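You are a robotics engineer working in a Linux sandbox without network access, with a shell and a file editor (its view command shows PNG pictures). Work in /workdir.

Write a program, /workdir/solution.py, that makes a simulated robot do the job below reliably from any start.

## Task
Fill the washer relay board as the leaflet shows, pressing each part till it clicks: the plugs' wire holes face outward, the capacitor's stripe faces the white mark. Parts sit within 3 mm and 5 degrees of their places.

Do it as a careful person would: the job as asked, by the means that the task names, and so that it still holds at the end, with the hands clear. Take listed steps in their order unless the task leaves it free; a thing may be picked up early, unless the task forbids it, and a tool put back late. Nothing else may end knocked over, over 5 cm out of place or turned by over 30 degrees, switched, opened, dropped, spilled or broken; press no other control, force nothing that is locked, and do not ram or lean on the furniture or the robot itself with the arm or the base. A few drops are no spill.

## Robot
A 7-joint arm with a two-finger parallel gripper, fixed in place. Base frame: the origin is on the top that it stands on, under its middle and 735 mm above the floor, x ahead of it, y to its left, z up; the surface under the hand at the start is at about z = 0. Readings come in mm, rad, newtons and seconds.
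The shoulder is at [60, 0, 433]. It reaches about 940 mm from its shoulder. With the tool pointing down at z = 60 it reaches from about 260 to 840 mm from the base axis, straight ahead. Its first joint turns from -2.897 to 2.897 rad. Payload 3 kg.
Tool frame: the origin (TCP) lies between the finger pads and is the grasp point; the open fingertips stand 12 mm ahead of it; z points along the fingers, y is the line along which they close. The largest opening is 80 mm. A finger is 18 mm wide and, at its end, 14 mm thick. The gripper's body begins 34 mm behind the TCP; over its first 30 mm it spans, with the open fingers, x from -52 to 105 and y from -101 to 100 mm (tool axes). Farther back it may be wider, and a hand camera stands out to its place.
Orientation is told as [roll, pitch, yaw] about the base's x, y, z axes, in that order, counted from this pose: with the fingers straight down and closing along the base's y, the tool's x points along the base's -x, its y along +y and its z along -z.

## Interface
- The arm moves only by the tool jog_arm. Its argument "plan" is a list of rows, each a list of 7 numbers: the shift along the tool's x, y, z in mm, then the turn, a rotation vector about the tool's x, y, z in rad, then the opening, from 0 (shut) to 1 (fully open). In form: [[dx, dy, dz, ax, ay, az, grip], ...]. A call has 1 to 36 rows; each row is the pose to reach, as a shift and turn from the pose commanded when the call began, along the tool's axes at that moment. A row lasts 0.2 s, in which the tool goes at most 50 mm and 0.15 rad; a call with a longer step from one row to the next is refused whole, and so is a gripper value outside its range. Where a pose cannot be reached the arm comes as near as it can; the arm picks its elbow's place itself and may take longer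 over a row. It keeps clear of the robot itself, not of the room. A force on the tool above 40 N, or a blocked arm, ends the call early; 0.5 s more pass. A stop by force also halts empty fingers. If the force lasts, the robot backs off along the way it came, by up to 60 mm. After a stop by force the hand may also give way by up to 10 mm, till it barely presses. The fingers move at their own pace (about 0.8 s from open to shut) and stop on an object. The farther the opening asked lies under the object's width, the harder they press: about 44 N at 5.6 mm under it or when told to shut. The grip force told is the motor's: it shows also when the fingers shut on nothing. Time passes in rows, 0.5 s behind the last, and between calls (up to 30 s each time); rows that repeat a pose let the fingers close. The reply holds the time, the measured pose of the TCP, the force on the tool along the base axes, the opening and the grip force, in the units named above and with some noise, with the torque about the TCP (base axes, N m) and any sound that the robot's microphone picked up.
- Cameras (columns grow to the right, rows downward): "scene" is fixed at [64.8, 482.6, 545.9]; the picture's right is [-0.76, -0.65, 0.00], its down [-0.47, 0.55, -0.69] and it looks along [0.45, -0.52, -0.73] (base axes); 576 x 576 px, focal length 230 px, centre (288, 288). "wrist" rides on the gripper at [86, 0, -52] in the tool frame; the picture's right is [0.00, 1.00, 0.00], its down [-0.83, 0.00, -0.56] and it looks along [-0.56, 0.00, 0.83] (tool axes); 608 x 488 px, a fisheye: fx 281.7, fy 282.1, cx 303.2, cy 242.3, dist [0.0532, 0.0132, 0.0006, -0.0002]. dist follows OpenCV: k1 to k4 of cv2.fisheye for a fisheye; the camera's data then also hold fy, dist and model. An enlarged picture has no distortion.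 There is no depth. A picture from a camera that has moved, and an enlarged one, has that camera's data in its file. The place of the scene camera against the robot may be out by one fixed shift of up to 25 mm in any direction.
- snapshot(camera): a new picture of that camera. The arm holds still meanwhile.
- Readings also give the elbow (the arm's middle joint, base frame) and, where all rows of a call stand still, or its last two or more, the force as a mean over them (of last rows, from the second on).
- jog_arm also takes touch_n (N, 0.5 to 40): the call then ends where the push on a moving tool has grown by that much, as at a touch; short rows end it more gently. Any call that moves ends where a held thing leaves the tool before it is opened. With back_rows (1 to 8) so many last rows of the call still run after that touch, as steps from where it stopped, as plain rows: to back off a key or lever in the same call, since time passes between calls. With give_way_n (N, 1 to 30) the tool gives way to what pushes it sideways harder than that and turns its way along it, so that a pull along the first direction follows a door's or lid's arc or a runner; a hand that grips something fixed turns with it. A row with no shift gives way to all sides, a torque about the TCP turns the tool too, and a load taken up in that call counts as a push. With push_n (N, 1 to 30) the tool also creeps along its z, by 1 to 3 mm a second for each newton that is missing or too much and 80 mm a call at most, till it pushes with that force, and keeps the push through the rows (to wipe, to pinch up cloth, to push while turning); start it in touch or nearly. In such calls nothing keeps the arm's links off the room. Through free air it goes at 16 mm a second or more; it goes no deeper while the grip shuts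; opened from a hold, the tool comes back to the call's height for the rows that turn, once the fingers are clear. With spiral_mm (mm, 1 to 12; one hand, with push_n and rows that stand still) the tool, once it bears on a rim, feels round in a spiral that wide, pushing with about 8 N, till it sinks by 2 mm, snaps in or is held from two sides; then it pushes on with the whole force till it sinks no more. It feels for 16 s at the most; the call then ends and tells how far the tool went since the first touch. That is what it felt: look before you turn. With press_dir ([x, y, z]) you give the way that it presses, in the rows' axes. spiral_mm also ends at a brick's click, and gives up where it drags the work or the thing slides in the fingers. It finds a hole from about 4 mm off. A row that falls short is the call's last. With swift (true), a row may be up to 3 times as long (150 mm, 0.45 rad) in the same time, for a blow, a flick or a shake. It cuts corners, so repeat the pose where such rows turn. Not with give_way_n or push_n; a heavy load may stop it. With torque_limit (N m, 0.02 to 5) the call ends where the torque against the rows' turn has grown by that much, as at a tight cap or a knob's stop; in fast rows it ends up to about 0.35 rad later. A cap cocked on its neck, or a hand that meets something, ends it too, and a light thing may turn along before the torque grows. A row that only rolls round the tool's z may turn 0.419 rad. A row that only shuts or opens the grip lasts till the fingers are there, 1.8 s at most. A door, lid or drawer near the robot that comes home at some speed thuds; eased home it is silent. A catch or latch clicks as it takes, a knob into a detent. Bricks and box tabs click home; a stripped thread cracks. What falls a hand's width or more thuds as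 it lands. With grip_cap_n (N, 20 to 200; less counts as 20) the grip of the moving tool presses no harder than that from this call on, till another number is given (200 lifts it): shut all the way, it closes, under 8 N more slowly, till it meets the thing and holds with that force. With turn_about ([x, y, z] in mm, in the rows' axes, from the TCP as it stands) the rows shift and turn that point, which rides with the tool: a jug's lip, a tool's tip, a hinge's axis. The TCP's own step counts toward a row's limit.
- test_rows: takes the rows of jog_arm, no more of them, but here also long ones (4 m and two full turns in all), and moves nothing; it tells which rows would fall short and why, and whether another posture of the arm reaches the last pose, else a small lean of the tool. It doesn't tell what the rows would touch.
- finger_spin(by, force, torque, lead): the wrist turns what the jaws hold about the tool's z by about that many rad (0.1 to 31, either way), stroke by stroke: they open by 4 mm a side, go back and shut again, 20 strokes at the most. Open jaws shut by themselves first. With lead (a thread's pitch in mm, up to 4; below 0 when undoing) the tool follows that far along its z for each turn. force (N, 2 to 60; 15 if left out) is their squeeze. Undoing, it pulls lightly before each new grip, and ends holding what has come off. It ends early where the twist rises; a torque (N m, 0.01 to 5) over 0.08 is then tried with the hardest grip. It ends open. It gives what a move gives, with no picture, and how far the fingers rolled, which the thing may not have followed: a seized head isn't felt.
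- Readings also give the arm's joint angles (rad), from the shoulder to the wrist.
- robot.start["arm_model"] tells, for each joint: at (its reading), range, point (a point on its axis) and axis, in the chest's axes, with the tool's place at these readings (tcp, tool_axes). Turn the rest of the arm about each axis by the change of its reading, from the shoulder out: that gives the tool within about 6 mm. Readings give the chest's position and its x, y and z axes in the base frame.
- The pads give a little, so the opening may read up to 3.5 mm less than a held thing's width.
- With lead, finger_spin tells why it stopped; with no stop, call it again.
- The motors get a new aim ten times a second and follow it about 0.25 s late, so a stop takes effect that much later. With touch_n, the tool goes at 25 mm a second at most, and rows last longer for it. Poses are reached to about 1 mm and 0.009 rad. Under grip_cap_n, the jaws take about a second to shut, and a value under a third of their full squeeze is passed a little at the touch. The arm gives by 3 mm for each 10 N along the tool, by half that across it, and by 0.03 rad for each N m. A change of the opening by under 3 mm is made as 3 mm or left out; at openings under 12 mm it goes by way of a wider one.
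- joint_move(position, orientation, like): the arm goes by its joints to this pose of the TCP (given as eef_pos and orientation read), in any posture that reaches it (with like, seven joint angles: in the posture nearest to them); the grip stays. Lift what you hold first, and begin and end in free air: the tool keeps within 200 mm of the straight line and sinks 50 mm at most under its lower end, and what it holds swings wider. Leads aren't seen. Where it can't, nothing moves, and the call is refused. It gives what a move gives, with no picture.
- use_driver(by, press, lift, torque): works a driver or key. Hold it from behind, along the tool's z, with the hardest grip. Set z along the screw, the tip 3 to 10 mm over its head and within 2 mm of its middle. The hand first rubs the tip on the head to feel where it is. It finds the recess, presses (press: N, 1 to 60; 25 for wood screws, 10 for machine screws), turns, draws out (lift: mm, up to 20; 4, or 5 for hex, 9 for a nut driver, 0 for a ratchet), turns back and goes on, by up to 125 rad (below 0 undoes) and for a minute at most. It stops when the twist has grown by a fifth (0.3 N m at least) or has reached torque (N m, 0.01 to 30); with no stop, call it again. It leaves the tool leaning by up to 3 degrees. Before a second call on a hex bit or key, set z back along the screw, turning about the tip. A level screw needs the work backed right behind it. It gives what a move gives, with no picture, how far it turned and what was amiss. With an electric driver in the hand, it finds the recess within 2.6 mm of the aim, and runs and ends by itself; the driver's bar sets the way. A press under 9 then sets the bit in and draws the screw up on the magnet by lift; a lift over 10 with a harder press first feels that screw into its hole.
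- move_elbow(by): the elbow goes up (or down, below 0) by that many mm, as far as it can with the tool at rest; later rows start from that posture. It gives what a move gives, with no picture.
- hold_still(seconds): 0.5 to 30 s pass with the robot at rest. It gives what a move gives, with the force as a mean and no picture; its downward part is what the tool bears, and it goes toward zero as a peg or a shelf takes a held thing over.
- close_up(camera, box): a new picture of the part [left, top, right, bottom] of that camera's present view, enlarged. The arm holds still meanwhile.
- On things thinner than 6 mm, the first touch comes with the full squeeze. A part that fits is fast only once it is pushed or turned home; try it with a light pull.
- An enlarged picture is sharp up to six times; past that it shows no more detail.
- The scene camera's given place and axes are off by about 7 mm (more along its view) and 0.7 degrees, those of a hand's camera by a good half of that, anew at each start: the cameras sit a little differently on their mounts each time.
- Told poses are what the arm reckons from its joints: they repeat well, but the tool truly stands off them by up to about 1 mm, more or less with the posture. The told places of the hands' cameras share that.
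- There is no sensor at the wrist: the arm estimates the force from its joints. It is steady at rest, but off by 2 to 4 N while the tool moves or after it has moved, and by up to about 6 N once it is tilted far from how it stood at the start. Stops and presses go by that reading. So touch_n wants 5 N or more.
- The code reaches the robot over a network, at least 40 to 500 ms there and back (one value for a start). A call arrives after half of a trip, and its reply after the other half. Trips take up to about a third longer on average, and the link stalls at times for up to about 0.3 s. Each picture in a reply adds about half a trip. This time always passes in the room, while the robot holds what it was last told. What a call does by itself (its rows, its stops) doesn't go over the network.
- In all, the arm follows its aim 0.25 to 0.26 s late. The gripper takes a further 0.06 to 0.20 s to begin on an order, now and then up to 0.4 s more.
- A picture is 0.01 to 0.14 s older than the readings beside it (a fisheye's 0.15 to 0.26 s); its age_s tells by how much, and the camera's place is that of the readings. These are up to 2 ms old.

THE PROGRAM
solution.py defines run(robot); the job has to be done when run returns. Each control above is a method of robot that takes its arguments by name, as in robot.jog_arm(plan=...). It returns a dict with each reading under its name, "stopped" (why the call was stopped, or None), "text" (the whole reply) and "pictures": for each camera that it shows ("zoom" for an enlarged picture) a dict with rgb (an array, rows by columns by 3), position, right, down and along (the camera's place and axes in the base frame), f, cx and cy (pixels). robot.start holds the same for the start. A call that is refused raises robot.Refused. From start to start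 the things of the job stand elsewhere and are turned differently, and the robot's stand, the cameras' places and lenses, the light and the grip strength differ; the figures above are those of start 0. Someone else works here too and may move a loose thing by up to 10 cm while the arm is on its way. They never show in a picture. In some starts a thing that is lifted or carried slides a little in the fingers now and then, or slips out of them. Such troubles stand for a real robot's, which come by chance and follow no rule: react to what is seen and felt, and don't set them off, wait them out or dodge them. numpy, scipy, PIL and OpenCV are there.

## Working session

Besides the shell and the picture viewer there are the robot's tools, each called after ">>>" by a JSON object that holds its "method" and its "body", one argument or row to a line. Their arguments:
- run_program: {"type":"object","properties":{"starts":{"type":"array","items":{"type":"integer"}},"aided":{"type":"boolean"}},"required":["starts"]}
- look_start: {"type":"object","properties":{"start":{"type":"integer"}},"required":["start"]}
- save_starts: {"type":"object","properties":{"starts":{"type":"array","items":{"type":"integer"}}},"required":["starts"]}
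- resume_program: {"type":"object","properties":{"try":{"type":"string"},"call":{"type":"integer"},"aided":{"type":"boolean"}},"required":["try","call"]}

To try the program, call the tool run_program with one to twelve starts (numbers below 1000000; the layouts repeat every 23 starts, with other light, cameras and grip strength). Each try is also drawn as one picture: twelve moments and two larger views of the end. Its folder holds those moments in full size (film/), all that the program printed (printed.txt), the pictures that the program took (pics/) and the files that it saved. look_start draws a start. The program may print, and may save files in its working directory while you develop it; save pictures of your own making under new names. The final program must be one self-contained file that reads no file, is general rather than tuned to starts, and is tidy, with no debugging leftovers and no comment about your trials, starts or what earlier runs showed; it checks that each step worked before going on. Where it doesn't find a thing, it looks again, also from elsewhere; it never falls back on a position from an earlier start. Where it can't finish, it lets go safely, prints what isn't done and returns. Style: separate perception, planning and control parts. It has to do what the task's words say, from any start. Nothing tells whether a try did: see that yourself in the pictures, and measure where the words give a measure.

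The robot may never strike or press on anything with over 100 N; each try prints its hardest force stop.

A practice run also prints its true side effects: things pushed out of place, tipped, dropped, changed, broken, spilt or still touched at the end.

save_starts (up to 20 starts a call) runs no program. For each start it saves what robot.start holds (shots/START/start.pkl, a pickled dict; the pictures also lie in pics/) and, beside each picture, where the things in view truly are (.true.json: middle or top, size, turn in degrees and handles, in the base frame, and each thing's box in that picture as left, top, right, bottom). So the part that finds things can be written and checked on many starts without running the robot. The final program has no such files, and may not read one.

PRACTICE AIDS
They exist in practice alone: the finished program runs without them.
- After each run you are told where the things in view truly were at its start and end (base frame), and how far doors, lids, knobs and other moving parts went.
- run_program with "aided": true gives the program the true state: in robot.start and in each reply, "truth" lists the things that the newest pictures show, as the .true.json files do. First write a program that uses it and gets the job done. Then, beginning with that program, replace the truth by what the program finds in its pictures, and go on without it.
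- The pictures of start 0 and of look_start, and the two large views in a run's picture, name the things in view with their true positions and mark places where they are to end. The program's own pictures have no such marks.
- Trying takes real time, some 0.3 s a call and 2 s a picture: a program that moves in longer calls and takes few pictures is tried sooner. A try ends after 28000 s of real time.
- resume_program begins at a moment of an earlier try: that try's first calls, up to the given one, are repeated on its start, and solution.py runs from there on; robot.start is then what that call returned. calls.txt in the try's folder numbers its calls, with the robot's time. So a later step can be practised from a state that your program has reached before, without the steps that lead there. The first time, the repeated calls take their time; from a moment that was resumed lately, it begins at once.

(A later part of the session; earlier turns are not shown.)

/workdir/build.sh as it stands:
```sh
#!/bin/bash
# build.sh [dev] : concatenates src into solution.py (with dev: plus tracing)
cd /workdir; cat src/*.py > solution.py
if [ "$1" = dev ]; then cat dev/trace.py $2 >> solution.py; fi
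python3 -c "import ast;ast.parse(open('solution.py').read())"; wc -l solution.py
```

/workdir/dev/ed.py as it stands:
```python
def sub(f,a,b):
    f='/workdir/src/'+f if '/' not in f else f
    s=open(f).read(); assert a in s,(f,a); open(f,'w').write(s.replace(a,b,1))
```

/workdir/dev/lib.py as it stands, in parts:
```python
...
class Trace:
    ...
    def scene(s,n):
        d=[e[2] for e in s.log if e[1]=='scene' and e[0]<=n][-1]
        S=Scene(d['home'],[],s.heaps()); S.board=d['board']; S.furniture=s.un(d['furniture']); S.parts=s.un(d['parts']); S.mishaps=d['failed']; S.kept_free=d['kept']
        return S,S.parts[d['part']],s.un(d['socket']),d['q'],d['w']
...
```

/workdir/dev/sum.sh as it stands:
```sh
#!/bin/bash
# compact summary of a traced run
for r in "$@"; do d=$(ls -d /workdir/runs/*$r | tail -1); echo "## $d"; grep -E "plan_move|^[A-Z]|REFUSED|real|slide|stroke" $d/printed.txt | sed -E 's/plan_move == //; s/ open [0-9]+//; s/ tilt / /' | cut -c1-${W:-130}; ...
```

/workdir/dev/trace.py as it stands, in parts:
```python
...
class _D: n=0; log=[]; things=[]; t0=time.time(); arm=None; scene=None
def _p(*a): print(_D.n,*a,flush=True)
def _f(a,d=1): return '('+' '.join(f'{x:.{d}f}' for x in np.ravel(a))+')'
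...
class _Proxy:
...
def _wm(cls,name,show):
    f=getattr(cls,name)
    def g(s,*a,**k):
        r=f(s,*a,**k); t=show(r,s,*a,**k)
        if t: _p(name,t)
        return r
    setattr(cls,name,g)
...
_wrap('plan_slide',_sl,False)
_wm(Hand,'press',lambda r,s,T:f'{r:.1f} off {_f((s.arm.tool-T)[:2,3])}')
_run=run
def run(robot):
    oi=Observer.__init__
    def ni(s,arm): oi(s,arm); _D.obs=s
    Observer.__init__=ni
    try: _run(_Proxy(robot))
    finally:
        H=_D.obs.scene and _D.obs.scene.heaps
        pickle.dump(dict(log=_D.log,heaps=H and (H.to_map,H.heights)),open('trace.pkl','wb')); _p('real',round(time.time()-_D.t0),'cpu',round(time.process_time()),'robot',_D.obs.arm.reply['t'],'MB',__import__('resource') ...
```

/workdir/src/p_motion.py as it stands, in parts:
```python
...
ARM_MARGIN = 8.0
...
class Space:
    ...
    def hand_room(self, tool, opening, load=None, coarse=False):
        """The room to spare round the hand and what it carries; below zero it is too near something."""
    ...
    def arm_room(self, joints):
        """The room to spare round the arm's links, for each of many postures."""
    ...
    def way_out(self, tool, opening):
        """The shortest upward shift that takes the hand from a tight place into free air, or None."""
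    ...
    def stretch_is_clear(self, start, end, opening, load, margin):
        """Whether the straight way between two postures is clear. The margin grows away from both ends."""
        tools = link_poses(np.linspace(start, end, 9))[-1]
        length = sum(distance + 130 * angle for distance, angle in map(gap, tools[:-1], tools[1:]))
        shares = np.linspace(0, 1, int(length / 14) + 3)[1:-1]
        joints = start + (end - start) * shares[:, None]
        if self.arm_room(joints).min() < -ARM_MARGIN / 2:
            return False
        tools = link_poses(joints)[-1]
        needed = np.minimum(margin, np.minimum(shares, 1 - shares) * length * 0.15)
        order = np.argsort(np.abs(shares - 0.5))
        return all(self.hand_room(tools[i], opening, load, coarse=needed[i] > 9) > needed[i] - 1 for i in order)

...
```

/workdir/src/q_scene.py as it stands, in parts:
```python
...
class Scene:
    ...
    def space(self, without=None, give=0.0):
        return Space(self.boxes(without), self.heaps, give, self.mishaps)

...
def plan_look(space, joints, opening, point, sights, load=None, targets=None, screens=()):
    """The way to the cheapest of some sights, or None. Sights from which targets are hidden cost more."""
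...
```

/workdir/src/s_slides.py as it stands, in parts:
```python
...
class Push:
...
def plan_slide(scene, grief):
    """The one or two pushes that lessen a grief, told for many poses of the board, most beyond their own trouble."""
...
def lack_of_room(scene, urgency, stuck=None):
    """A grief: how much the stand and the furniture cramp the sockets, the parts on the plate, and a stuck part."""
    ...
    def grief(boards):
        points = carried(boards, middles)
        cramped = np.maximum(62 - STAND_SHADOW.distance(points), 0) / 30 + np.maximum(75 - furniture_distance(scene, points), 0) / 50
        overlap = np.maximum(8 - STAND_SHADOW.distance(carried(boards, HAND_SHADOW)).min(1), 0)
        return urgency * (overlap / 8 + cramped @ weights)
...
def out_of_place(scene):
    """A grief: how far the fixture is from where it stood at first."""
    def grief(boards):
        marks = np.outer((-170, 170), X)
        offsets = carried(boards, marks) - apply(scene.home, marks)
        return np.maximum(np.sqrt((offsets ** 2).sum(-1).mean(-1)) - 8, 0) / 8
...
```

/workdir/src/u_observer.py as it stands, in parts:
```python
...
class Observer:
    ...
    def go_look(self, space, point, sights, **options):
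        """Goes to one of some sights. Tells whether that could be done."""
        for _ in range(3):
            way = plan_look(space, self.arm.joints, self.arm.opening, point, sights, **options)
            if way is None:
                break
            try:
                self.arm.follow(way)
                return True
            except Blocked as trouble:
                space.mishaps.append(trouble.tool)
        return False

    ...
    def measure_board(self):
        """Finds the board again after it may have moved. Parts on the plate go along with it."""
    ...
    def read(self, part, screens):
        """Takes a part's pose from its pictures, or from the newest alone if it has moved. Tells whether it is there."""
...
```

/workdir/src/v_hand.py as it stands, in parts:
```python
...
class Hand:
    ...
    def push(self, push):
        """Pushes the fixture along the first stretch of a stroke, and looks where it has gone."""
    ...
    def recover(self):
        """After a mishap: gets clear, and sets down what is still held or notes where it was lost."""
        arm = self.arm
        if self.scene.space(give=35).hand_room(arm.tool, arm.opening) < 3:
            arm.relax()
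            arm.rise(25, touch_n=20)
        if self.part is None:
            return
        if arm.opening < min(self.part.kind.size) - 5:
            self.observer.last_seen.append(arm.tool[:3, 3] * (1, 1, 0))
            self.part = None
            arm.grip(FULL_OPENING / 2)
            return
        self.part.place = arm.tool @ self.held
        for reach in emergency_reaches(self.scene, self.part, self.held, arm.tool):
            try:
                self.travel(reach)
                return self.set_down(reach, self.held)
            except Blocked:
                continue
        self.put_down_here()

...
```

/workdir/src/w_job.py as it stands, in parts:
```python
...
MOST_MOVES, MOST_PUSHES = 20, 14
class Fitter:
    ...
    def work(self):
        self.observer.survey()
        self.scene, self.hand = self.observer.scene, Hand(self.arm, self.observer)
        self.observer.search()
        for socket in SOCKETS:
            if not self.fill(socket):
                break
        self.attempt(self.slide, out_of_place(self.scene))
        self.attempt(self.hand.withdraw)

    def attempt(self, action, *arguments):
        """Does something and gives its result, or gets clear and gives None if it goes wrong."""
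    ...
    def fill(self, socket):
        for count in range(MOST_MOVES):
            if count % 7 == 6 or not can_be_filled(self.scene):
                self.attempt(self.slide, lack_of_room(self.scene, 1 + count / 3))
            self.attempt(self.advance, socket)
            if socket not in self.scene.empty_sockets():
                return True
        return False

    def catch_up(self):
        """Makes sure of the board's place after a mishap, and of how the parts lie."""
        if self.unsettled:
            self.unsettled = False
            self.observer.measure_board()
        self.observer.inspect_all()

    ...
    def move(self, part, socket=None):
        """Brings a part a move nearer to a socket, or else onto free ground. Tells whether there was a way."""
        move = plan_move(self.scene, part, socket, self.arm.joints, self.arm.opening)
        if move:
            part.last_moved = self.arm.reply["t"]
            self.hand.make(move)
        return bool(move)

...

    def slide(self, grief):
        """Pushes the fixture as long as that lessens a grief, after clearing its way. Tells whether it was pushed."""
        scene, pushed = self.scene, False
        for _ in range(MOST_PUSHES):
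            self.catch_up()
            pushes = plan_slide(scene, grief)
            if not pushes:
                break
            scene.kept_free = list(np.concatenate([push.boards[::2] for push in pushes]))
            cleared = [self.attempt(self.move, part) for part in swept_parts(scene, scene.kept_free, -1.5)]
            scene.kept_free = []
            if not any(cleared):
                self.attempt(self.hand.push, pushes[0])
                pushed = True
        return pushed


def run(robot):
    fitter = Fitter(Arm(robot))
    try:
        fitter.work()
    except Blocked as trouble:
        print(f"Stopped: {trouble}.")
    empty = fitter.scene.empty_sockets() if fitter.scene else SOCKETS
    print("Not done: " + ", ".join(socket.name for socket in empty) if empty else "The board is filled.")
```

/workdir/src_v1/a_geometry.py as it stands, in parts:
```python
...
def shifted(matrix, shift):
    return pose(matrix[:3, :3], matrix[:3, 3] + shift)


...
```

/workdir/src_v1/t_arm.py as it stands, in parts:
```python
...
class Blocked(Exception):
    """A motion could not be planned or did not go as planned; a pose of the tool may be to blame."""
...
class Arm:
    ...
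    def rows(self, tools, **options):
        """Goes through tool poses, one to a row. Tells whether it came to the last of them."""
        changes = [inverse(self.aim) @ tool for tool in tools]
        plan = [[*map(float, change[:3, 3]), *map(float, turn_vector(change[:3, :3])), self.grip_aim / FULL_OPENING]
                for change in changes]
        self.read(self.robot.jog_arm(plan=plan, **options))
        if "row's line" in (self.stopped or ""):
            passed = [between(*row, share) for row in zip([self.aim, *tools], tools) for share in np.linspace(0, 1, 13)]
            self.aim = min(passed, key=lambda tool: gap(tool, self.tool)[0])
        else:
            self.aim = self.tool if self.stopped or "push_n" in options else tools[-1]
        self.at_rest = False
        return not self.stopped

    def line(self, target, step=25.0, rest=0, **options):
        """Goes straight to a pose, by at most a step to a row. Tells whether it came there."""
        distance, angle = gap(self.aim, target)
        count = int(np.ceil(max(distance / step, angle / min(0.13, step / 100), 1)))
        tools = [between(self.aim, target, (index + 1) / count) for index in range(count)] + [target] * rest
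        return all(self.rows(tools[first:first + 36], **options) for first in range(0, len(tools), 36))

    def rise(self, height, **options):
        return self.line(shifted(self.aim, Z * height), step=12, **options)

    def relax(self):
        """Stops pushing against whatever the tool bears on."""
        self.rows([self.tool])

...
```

View /tmp/a.png

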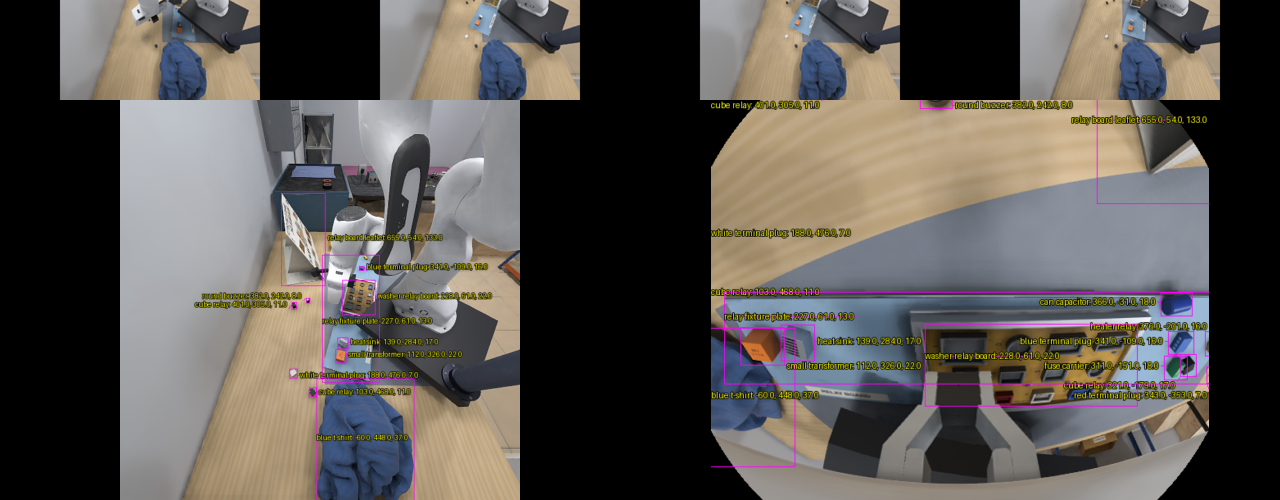

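```bash
cd /workdir && cat > /tmp/e1.py <<'E'
exec(open('dev/ed.py').read())
f='src/p_motion.py'
sub(f,'''        if self.arm_room(joints).min() < -ARM_MARGIN / 2:
''','''        if self.arm_room(joints).min() < min(self.arm_room(start), 0) - ARM_MARGIN / 2:
''')
f='src/t_arm.py'
sub(f,'''        self.read(self.robot.jog_arm(plan=plan, **options))
''','''        try:
            self.read(self.robot.jog_arm(plan=plan, **options))
        except self.robot.Refused as refusal:
            raise Blocked(f"a motion was refused ({refusal})") from refusal
''')
sub(f,'''    def relax(self):''','''    def get_clear(self, space):
        """Takes the hand into free air if it is in a tight place."""
        way = space.way_out(self.tool, self.opening) if space.hand_room(self.tool, self.opening) < 1 else None
        if way is not None:
            self.line(shifted(self.aim, way), step=12, touch_n=20)

    def relax(self):''')
f='src/u_observer.py'
sub(f,'''        for _ in range(3):
            way = plan_look(''','''        for _ in range(3):
            self.arm.get_clear(space)
            way = plan_look(''')
f='src/v_hand.py'
sub(f,'''            arm.rise(25, touch_n=20)
        if self.part is None:''','''            arm.rise(25, touch_n=20)
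        arm.get_clear(self.scene.space())
        if self.part is None:''')
f='src/w_job.py'
s=open(f).read()
a=s.index('    def slide(self, grief):'); b=s.index('def run(robot):')
s=s[:a]+'''    def slide(self, grief):
        """Pushes the fixture as long as that lessens a grief. Tells whether anything was done."""
        steps = 0
        while steps < MOST_PUSHES and self.attempt(self.slide_further, grief) is not False:
            steps += 1
        self.scene.kept_free = []
        return steps > 0

    def slide_further(self, grief):
        """Clears the fixture's way or, once it is clear, pushes it. Tells whether either was called for."""
        self.catch_up()
        pushes = plan_slide(self.scene, grief)
        self.scene.kept_free = [board for push in pushes for board in push.boards[::2]]
        cleared = [self.move(part) for part in dict.fromkeys(part for push in pushes for part in push.in_the_way)]
        if pushes and not any(cleared):
            self.hand.push(pushes[0])
        return bool(pushes)


'''+s[b:]
s=s.replace("self.attempt(self.slide, out_of_place(self.scene))","self.slide(out_of_place(self.scene))").replace("self.attempt(self.slide, lack_of_room(self.scene, 1 + count / 3))","self.slide(lack_of_room(self.scene, 1 + count / 3))")
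s=s.replace('''        if self.unsettled:
            self.unsettled = False
            self.observer.measure_board()
''','''        if self.unsettled:
            self.observer.measure_board()
            self.unsettled = False
''')
open(f,'w').write(s)
f='dev/trace.py'
sub(f,'''_wm(Hand,'press',''','''_wm(Observer,'go_look',lambda r,s,sp,P,*a,**k:'' if r else f'NO WAY to {_f(P,0)} from {_f(s.arm.joints,3)} w {s.arm.opening} hand {sp.hand_room(s.arm.tool,s.arm.opening):.0f} arm {sp.arm_room(s.arm.joints):.0f}')
_wm(Hand,'press',''')
E
python3 /tmp/e1.py; cat src/f_parts.py src/g_marks.py
```

```text
# ======================================================================================
# Perception: the parts
# ======================================================================================

LEAST_SCORE, GOOD_SCORE = 0.47, 0.62
FIN_THICKNESS, FIN_ROOT = 1.5, -5.0
FIN_PLACES = np.linspace(-1, 1, 7) * (HEAT_SINK.half[0] - FIN_THICKNESS / 2)


@functools.lru_cache(maxsize=None)
def part_wire(kind, step=1.2):
    """The edges of a part about its middle; they are a little rounded."""
    half = kind.half - 0.18
    body = Wire.prism(outline_of(kind, -0.18), -half[2], half[2], step)
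    if kind is not HEAT_SINK:
        return body
    wires = [body.only((body.points[:, 2] < half[2] - 0.01) | (np.abs(body.points[:, 0]) > half[0] - 0.01))]
    for x in np.sort(np.add.outer(FIN_PLACES, (-FIN_THICKNESS / 2, FIN_THICKNESS / 2)).ravel())[1:-1]:
        wires.append(Wire.line(np.array([x, -half[1], half[2]]), np.array([x, half[1], half[2]]), (Z, Z), 3 * step))
        wires += [Wire.line(np.array([x, side * half[1], FIN_ROOT]), np.array([x, side * half[1], half[2]]),
                            (Y * side, Y * side), 3 * step) for side in (-1, 1)]
    for side in (-1, 1):
        wires.append(Wire.line(np.array([-half[0], side * half[1], FIN_ROOT]),
                               np.array([half[0], side * half[1], FIN_ROOT]), (Y * side, Y * side), step))
    return Wire.joined(wires)


@functools.lru_cache(maxsize=None)
def part_skin(kind, step=3.0):
    """Points that cover a part's surface, about its middle."""
    points = kind.box.skin(step)
    if kind.round:
        points[:, :2] = unit(points[:, :2]) * np.abs(points[:, :2]).max(1, keepdims=True)
    return points


def depth_below(kind, rotation):
    """How far a turned part reaches down from its middle."""
    if kind.round:
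        return kind.half[2] * abs(rotation[2, 2]) + kind.half[0] * np.hypot(*rotation[2, :2])
    return np.abs(rotation[2]) @ kind.half + kind.pins * max(rotation[2, 2], 0)


def ground_under(point, board):
    """The height of what lies under a point, and how far it is from there to a step in the ground."""
    local = apply(inverse(board), point) * (1, 1, 0)
    plate, frame = (np.abs(local[:2]) - box.half[:2] for box in (PLATE, FRAME))
    if frame.max() < 0:
        return SOCKET_FLOOR, 0.0
    if plate.max() < 0:
        return PLATE_TOP, min(-plate.max(), np.linalg.norm(np.maximum(frame, 0)))
    return 0.0, np.linalg.norm(np.maximum(plate, 0))


def downhill(point, board, within):
    """The ways in which the ground steps down near a point."""
    local = apply(inverse(board), point)[:2]
    ways = []
    for box, axis in itertools.product((PLATE, FRAME), (0, 1)):
        beyond = np.abs(local) - box.half[:2]
        if abs(beyond[axis]) < within and beyond[1 - axis] < within:
            ways.append(board[:3, axis] * np.sign(local[axis]))
    return ways


def attitudes(kind):
    """For each face on which a part's shape can rest, its rotations on level ground."""
    lying, on_end, on_top = turn(X * np.pi / 2), turn(Y * np.pi / 2), turn(X * np.pi)
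    yaws = np.arange(0, 360 if kind is HEAT_SINK else 180, 10) * DEG
    if kind.round:
        return [[np.eye(3)], [turn(Z * yaw) @ lying for yaw in yaws]]
    faces = [np.eye(3), lying] + [on_end] * (kind.size[0] not in kind.size[1:]) + [on_top] * (kind is HEAT_SINK)
    return [[turn(Z * yaw) @ face for yaw in yaws] for face in faces]


def borders(view, kind, place, screens, width=1.3):
    """Points just inside and just outside a placed part's outline."""
    wire = visible_wire(part_wire(kind, 2.4), screens, outline=True)(view, place).placed(place)
    outward = unit(np.cross(wire.tangents, wire.points - view.eye))
    outward *= np.sign(np.einsum("ni,ni->n", outward, wire.points - place[:3, 3]))[:, None]
    return wire.points - width * outward, wire.points + width * outward


def fin_pairs():
    """Pairs of points on the heat sink with their face's normal: fin against gap, and two on a plain face."""
    half, pitch = HEAT_SINK.half, FIN_PLACES[1] - FIN_PLACES[0]
    finned, plain = [], []
    for x, way in [*itertools.product(FIN_PLACES[:-1], [1]), *itertools.product(FIN_PLACES[1:], [-1])]:
        across = X * way * pitch / 2
        finned += [((x, y, half[2]), across, Z) for y in (-5.5, 0, 5.5)]
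        finned += [((x, side * half[1], z), across, Y * side) for side in (-1, 1) for z in (-3, 2, 6.5, 11)]
        plain += [((0.9 * x, side * half[1], z), across, Y * side) for side in (-1, 1) for z in (-11, -7)]
        plain += [((0.9 * x, y, -half[2]), across, -Z) for y in (-4, 4)]
        plain += [((side * half[0], 0.45 * x, z), across[[1, 0, 2]], X * side) for side in (-1, 1) for z in (-9, 0, 9)]
    return np.array(finned), np.array(plain)


FIN_PAIRS = fin_pairs()


def surface_merits(view, kind, place, shifts, width, screens):
    """How well a part explains the picture's colours under each shift; the heat sink is known by its fins."""
    if kind is not HEAT_SINK:
        inside, outside = borders(view, kind, place, screens, width)
        if len(inside) < 8:
            return np.zeros(len(shifts))
        within, without = (sample(view.layer(kind.colour), shifted_pixels(view, points, shifts))[..., 0].mean(1)
                           for points in (inside, outside))
        return within - 0.65 * without
    merits = np.zeros(len(shifts))
    for pairs, finned in zip(FIN_PAIRS, (True, False)):
        first, step, normals = (pairs[:, column] @ place[:3, :3].T for column in range(3))
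        first = first + place[:3, 3]
        weights = np.maximum((normals * unit(view.eye - first)).sum(1) - 0.15, 0) * view.shows(first, screens)
        seen = weights > 0
        if seen.any():
            one, other = (sample(view.layer("tones"), shifted_pixels(view, points[seen], shifts))[..., 1]
                          for points in (first, first + step))
            values = np.tanh((one - other) / 0.3) if finned else -np.tanh(np.abs(one - other) / 0.2)
            merits += values @ weights[seen] / (weights.sum() + 3)
    return merits


def part_merits(view, kind, place, shifts, blur, screens):
    """How well a part explains the picture's edges and colours under each shift."""
    wire = visible_wire(part_wire(kind, 2.4), screens, outline=kind is HEAT_SINK)(view, place).placed(place)
    if len(wire.points) < 8:
        return np.zeros(len(shifts))
    return (edge_merits(view, wire, shifts, blur, "tones")
            + 0.6 * surface_merits(view, kind, place, shifts, max(1.0, 1.2 * blur), screens))


def refine_part(kind, views, start, leeway, screens=(), axes=np.eye(3)):
    """The pose near a start at which a part's edges lie on those in the pictures, and a score from 0 to 1.

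    The leeway is along and about the given axes. Each picture may be out by a little of its own.
    """
    def arrange(values, index):
        place = pose(turn(axes @ values[3:6]) @ start[:3, :3], start[:3, 3] + axes @ values[:3])
        return place, views[index].camera @ pose(None, (*values[6 + 2 * index:][:2], 0))

    reaches = np.minimum((2.2, 1.6, 1.2, 0.9, 0.7), 1.0 if kind is HEAT_SINK else 9)
    leeway = [*leeway] + [0.3 if len(views) > 1 else 0.01] * (2 * len(views))
    values, agreement = fit_wire(views, visible_wire(part_wire(kind), screens), arrange, np.zeros(len(leeway)),
                                 leeway, reaches)
    place = arrange(values, 0)[0]
    surfaces = [surface_merits(view, kind, place, (view.eye - arrange(values, index)[1][:3, 3])[None], 1.3, screens)
                for index, view in enumerate(views)]
    share = 0.45 if kind is HEAT_SINK else 0.3
    return place, (1 - share) * agreement + share * np.mean(surfaces)


def best_of(trials, count):
    return [place for _, place in sorted(trials, key=lambda trial: -trial[0])[:count]]


def best_fit(fits):
    return max(fits, key=lambda fit: fit[1])


def best_shift(kind, views, place, shifts, blur, screens):
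    merits = sum(part_merits(view, kind, place, shifts, blur, screens) for view in views)
    return merits.max(), shifted(place, shifts[merits.argmax()])


def locate(kind, views, seed, reach, board, screens=(), effort=1):
    """The pose of a part's shape within reach of a seed point, and its score. More effort follows up more guesses."""
    size = np.linalg.norm(kind.half)
    uneven = ground_under(seed, board)[1] < size + reach
    rises = (-8, -4, 0, 4, 8) if uneven and len(views) > 1 else [0]
    coarse = 1.6 if kind is HEAT_SINK else 2.2

    def roughly(rotation, sunk=0.0):
        place = pose(rotation, (*seed[:2], max(ground_under(seed, board)[0] - sunk, 0) + depth_below(kind, rotation)))
        return best_shift(kind, views, place, grid(*[spaced(-reach, reach, coarse)] * 2, rises), 0.6 * coarse, screens)

    def finely(starts, turns, leeway, count=4):
        shifts = grid(*[spaced(-3, 3, 1.0)] * 2, (-2, 0, 2) if len(rises) > 1 else [0])
        trials = [best_shift(kind, views, pose(rotation @ start[:3, :3], start[:3, 3]), shifts, 0.6, screens)
                  for start in starts for rotation in turns]
        return best_fit(refine_part(kind, views, start, leeway, screens) for start in best_of(trials, count * effort))

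    swings = [turn(Z * angle * DEG) for angle in (-4, 0, 4)]
    flat = [best_of([roughly(rotation) for rotation in face], 3 * effort) for face in attitudes(kind)]
    resting = (3, 3, 3 if uneven else 0.1 + 0.3 * kind.pins, 0.004, 0.004, 0.2)
    place, score = best_fit(finely(starts, swings, resting, 2) for starts in flat)
    if score > 0.55 and ground_under(place[:3, 3], board)[1] > size + 2:
        return place, score
    hinges = [np.cross(Z, way) for way in downhill(place[:3, 3], board, size)]
    leaning = []
    for rotation in sum(attitudes(kind), []):
        edges = [edge * sign for edge in rotation.T for sign in (1, -1) if abs(edge[2]) < 0.5 and effort > 1]
        leaning += [roughly(turn(hinge * angle * DEG) @ rotation, PLATE_TOP) for hinge in hinges + edges for angle in (13, 25, 36)]
    leaning = best_of(leaning, 5 * effort)
    tips = [turn(turn(Z * way) @ X * angle * DEG) for way in np.arange(8) * 45 * DEG for angle in (10, 25)]
    loose = (3, 3, 3, 0.2, 0.2, 0.2)
    tilted, tilted_score = best_fit([finely([place] + [starts[0] for starts in flat], tips, loose)]
                                    + ([finely(leaning, swings, loose)] if leaning else []))
    return (tilted, tilted_score) if tilted_score > score + (0.03 if len(views) > 1 else 0.07) else (place, score)


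def stands_round(kind, place):
    """Whether a part looks the same after any turn about the vertical."""
    return kind.round and abs(place[2, 2]) > 0.95


def relocate(kind, view, place, reach, screens=()):
    """The pose and score of a part that should rest about as it did, within reach of where it was."""
    shifts = grid(*[spaced(-reach, reach, 1.5)] * 2, [0])
    angles = [0] if stands_round(kind, place) else np.arange(-2, 3) * min(reach, 6) * DEG
    trials = [best_shift(kind, [view], pose(turn(Z * angle) @ place[:3, :3], place[:3, 3]), shifts, 0.9, screens)
              for angle in angles]
    leeway = (3, 3, 0.1, 0.002, 0.002, 1e-4 if stands_round(kind, place) else 0.2)
    return best_fit(refine_part(kind, [view], start, leeway, screens) for start in best_of(trials, 2))


def locate_held(kind, view, held):
    """The pose in the tool's frame and the score of a part that may have slid or swung between the pads.

    The less a pose differs from the one before, the likelier it is; a slide is likeliest downwards.
    """
    axes, place = view.tool[:3, :3], view.tool @ held

    def doubt(shifts, angle):
        return 0.012 * np.abs(shifts[..., 2]) + 0.03 * np.linalg.norm(shifts[..., :2], axis=-1) + 0.3 * abs(angle)

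    def refined(start, leeway):
        found, score = refine_part(kind, [view], start, leeway, axes=axes)
        return found, score - doubt(found[:3, 3] - place[:3, 3], gap(found, place)[1])

    fits = [refined(place, (0.5, 0.3, 0.5, 0.01, 0.03, 0.01))]
    if fits[0][1] < 0.75:
        shifts, trials = grid(spaced(-7, 7, 1.0), [0], spaced(-4, 12, 1.0)) @ axes.T, []
        for angle in np.arange(-30, 31, 5) * DEG:
            swung = pose(turn(axes[:, 1] * angle) @ place[:3, :3], place[:3, 3])
            merits = part_merits(view, kind, swung, shifts, 0.7, ()) - 1.3 * doubt(shifts, angle)
            trials.append((merits.max(), shifted(swung, shifts[merits.argmax()])))
        fits += [refined(trial, (0.7, 0.3, 0.7, 0.01, 0.05, 0.01)) for trial in best_of(trials, 4)]
    found, score = best_fit(fits)
    return inverse(view.tool) @ found, score


# ======================================================================================
# Perception: which way round a part lies
# ======================================================================================

CAN_TOP = CAPACITOR.half[2] + 0.7


@dataclass
class Mark:
    """A patch on a part's face, and how much it differs from its border on a logarithmic scale."""
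    inside: np.ndarray
    border: np.ndarray
    normal: np.ndarray
    contrast: float


def patch(face, middle, length, width, contrast, rise=0.0):
    """A rectangular mark on a face, which is a pose with its z pointing out of the part."""
    inside = grid(spaced(-length / 2, length / 2, 0.35), spaced(-width / 2, width / 2, 0.35), [rise])
    border = Wire.drawn(rectangle(length + 2, width + 2), 0, 0.7).points
    return Mark(apply(face, inside + (*middle, 0)), apply(face, border + (*middle, 0)), face[:3, 2], contrast)


def disc(face, diameter, border, contrast):
    inside = np.concatenate([Wire.drawn(circle(diameter * share), 0, 1).points for share in (0.45, 0.75)])
    return Mark(apply(face, inside), apply(face, Wire.drawn(circle(border), 0, 1).points), face[:3, 2], contrast)


@functools.lru_cache(maxsize=None)
def part_marks(kind):
    """The print, screws, wire holes and pins that tell a part's faces apart."""
    top, front = pose(None, Z * kind.half[2]), pose(turn(X * np.pi / 2), -Y * kind.half[1])
    bottom = pose(turn(X * np.pi), -Z * kind.half[2])
    if kind is TRANSFORMER:
        return [patch(top, (0, y), 13, 3, 0.12) for y in (-3, 3)]
    if kind is HEATER_RELAY:
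        return [patch(top, (0, y), 9, 2.8, 0.15) for y in (-2.6, 2.6)]
    if kind is FUSE:
        return [patch(top, (0, y), 9, 2.6, 0.2) for y in (-2.2, 2.2)]
    if kind is CUBE_RELAY:
        return ([patch(top, (0, y), 9, 2.8, 0.2) for y in (-3, 3)]
                + [patch(bottom, pin, 2, 2, 0.3, 1.0) for pin in grid((-5.9, 5.9), (-4.6, 4.6))])
    if kind is CAPACITOR:
        return [disc(top, 13, 15.5, 0.25)]
    if kind is BUZZER:
        return [disc(top, 9.5, 13, 0.5)]
    if kind is HEAT_SINK:
        return []
    poles = round((kind.size[0] - 3) / 5)
    places = (np.arange(poles) - (poles - 1) / 2) * 5.08
    return [patch(front, (x, 1.8), 2.4, 4, 0.3) for x in places] + [patch(top, (x, 0), 2.6, 2.6, 0.2) for x in places]


@functools.lru_cache(maxsize=None)
def symmetries(kind):
    """The turns after which a part's body has about the same shape as before."""
    if kind.round:
        return [np.eye(4), pose(turn(X * np.pi))]
    if kind is HEAT_SINK:
        return [np.eye(4)]
    turns = np.round(Rotation.create_group("O").as_matrix())
    return [pose(rotation) for rotation in turns if np.allclose(np.abs(rotation) @ kind.size, kind.size, atol=1)]


def mark_contrast(view, mark, place, screens):
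    """How much a mark's patch differs from its border in a picture, and how well it can be seen, from 0 to 1."""
    inside, border = apply(place, mark.inside), apply(place, mark.border)
    middle = inside.mean(0)
    facing = (place[:3, :3] @ mark.normal) @ unit(view.eye - middle)
    if facing < 0.2 or view.shows(np.concatenate([inside[::7], border[::3]]), screens).mean() < 0.9:
        return 0.0, 0.0
    within, around = (sample(view.layer("tones"), view.pixels(points)) for points in (inside, border))
    within, around = (np.linalg.norm(tones - np.median(around, 0), axis=1) for tones in (within, around))
    return within.mean() - np.percentile(around, 30), ramp(facing, 0.2, 0.45) * ramp(facing * view.scale(middle), 0.3, 1.5)


def mark_evidence(view, mark, place, screens):
    """How strongly a picture speaks for a mark, or below zero against it."""
    contrast, clearness = mark_contrast(view, mark, place, screens)
    return clearness * (np.clip(contrast / mark.contrast, 0, 1) - 0.45)


def orient(kind, views, place, screens=()):
    """Turns the pose of a part's shape so that its marks agree with the pictures.

    Gives the pose, and by how much it beats those with another top and those with another front.
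    """
    marks = part_marks(kind)
    poses = [place @ symmetry for symmetry in symmetries(kind)]
    merits = np.array([sum(mark_evidence(view, mark, option, screens) for view in views for mark in marks)
                       for option in poses])
    best = poses[merits.argmax()]
    leads = [merits.max() - max((merit for merit, other in zip(merits, poses) if other[:3, axis] @ best[:3, axis] < 0.5),
                                default=-9) for axis in (2, 1)]
    return best, leads[0], (leads[1] if kind.keyed and not kind.round else 9)


def align_vents(views, place):
    """Turns a standing capacitor's pose by the least that puts its axes along the cross on its top."""
    top = ground_points(place, 5.2, 5.2, 0.2, CAN_TOP)
    fourfold = 0j
    for view in views:
        tones = cv2.GaussianBlur(sample(view.layer("tones"), view.pixels(top))[..., 1], (0, 0), 1.5)
        down, across = np.gradient(tones)
        slopes = (across + 1j * down)[(np.linalg.norm(top - top.mean((0, 1)), axis=-1) < 4.8) & view.shows(top)]
        fourfold += np.sum(slopes ** 4 / (np.abs(slopes) ** 2 + 1e-9))
    return place @ flat_pose(0, 0, np.angle(fourfold) / 4)


def face_stripe(views, place, screens=()):
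    """Turns a standing capacitor's pose about its axis till the stripe looks along -y. Also gives how clear that is."""
    def arc(radii, angles, heights):
        radius, angle, height = grid(radii, np.array(angles) * DEG, heights).T
        return np.column_stack([radius * np.sin(angle), -radius * np.cos(angle), height])

    within, beside = np.arange(-14, 15, 4), (-44, -39, -34, 34, 39, 44)
    marks = [Mark(arc((7.4, 7.9, 8.4), within, [CAN_TOP]), arc((7.6, 8.2), beside, [CAN_TOP - 0.8]), Z, 0.7),
             Mark(arc([9], within, (0, 5, 10)), arc([9], beside, (0, 5, 10)), -Y, 0.5)]
    poses = [align_vents(views, place) @ flat_pose(0, 0, quarter * np.pi / 2) for quarter in range(4)]
    merits = np.zeros(4)
    for (index, option), view, mark in itertools.product(enumerate(poses), views, marks):
        contrast, clearness = mark_contrast(view, mark, option, screens)
        blue = sample(view.layer("blue"), view.pixels(apply(option, mark.inside))).mean()
        merits[index] += clearness * (min(contrast / mark.contrast, 1) * (1 - blue) - 0.45)
    return poses[merits.argmax()], np.diff(np.sort(merits))[-1]


def rivals(kind):
    """The other kinds that a kind could be mistaken for."""
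    return [other for other in KINDS if other is not kind
            and (other.colour == kind.colour or not {kind.colour, other.colour} & set(HUES))]


def read_part(kind, views, seed, board, screens):
    """A part's pose near a seed point, its score, and whether the pictures leave no doubt which way round it lies."""
    place, score = locate(kind, views[-3:], seed, 7, board, screens)
    if score < GOOD_SCORE and len(views) > 1:
        place, score = best_fit([(place, score), locate(kind, views[-2:], seed, 7, board, screens, effort=5)])
    if score < LEAST_SCORE:
        return place, score, False
    place, top, front = orient(kind, views, place, screens)
    if kind is WHITE_PLUG and len(views) > 1:
        place, score = refine_part(kind, views[-3:], place, (1, 1, 0.6, 0.004, 0.004, 0.05), screens)
    if kind is CAPACITOR and place[2, 2] > 0.9:
        place, front = face_stripe(views, place, screens)
    enough = len(views) > (1 if score > GOOD_SCORE else 2)
    return place, score, enough and top > 0.3 and (front > 0.3 or place[2, 2] < 0.9)
```

```bash
cd /workdir && cat > /tmp/e1.py <<'E'
exec(open('dev/ed.py').read())
f='dev/trace.py'
sub(f,"def _p(*a): print(_D.n,*a,flush=True)","""_print=print
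def print(*a,**k):
    with open('log.txt','a') as _h: _print(*a,file=_h)
    if not str(a[0]).startswith('Trouble') and not isinstance(a[0],int): _print(*a)
def _p(*a): print(_D.n,*a)""")
sub(f,"    try: _run(_Proxy(robot))\n","    try: _run(_Proxy(robot))\n    except Exception:\n        print(__import__('traceback').format_exc())\n")
E
python3 /tmp/e1.py; sed -i 's#\$d/printed.txt#$(ls $d/log.txt $d/printed.txt 2>/dev/null | head -1)#' dev/sum.sh; ./build.sh dev
cat > /tmp/mon.sh <<'E'
while true; do echo "$(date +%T) $(free -m | awk '/Mem/{print $3,$7}') $(ps -eo rss,pcpu,cmd --sort=-rss | awk 'NR>1&&NR<15{printf "%d/%d ",$1/1024,$2}')"; sleep 20; done
E
nohup bash /tmp/mon.sh > /tmp/mon.txt 2>&1 &
```

```text
2849 solution.py
```

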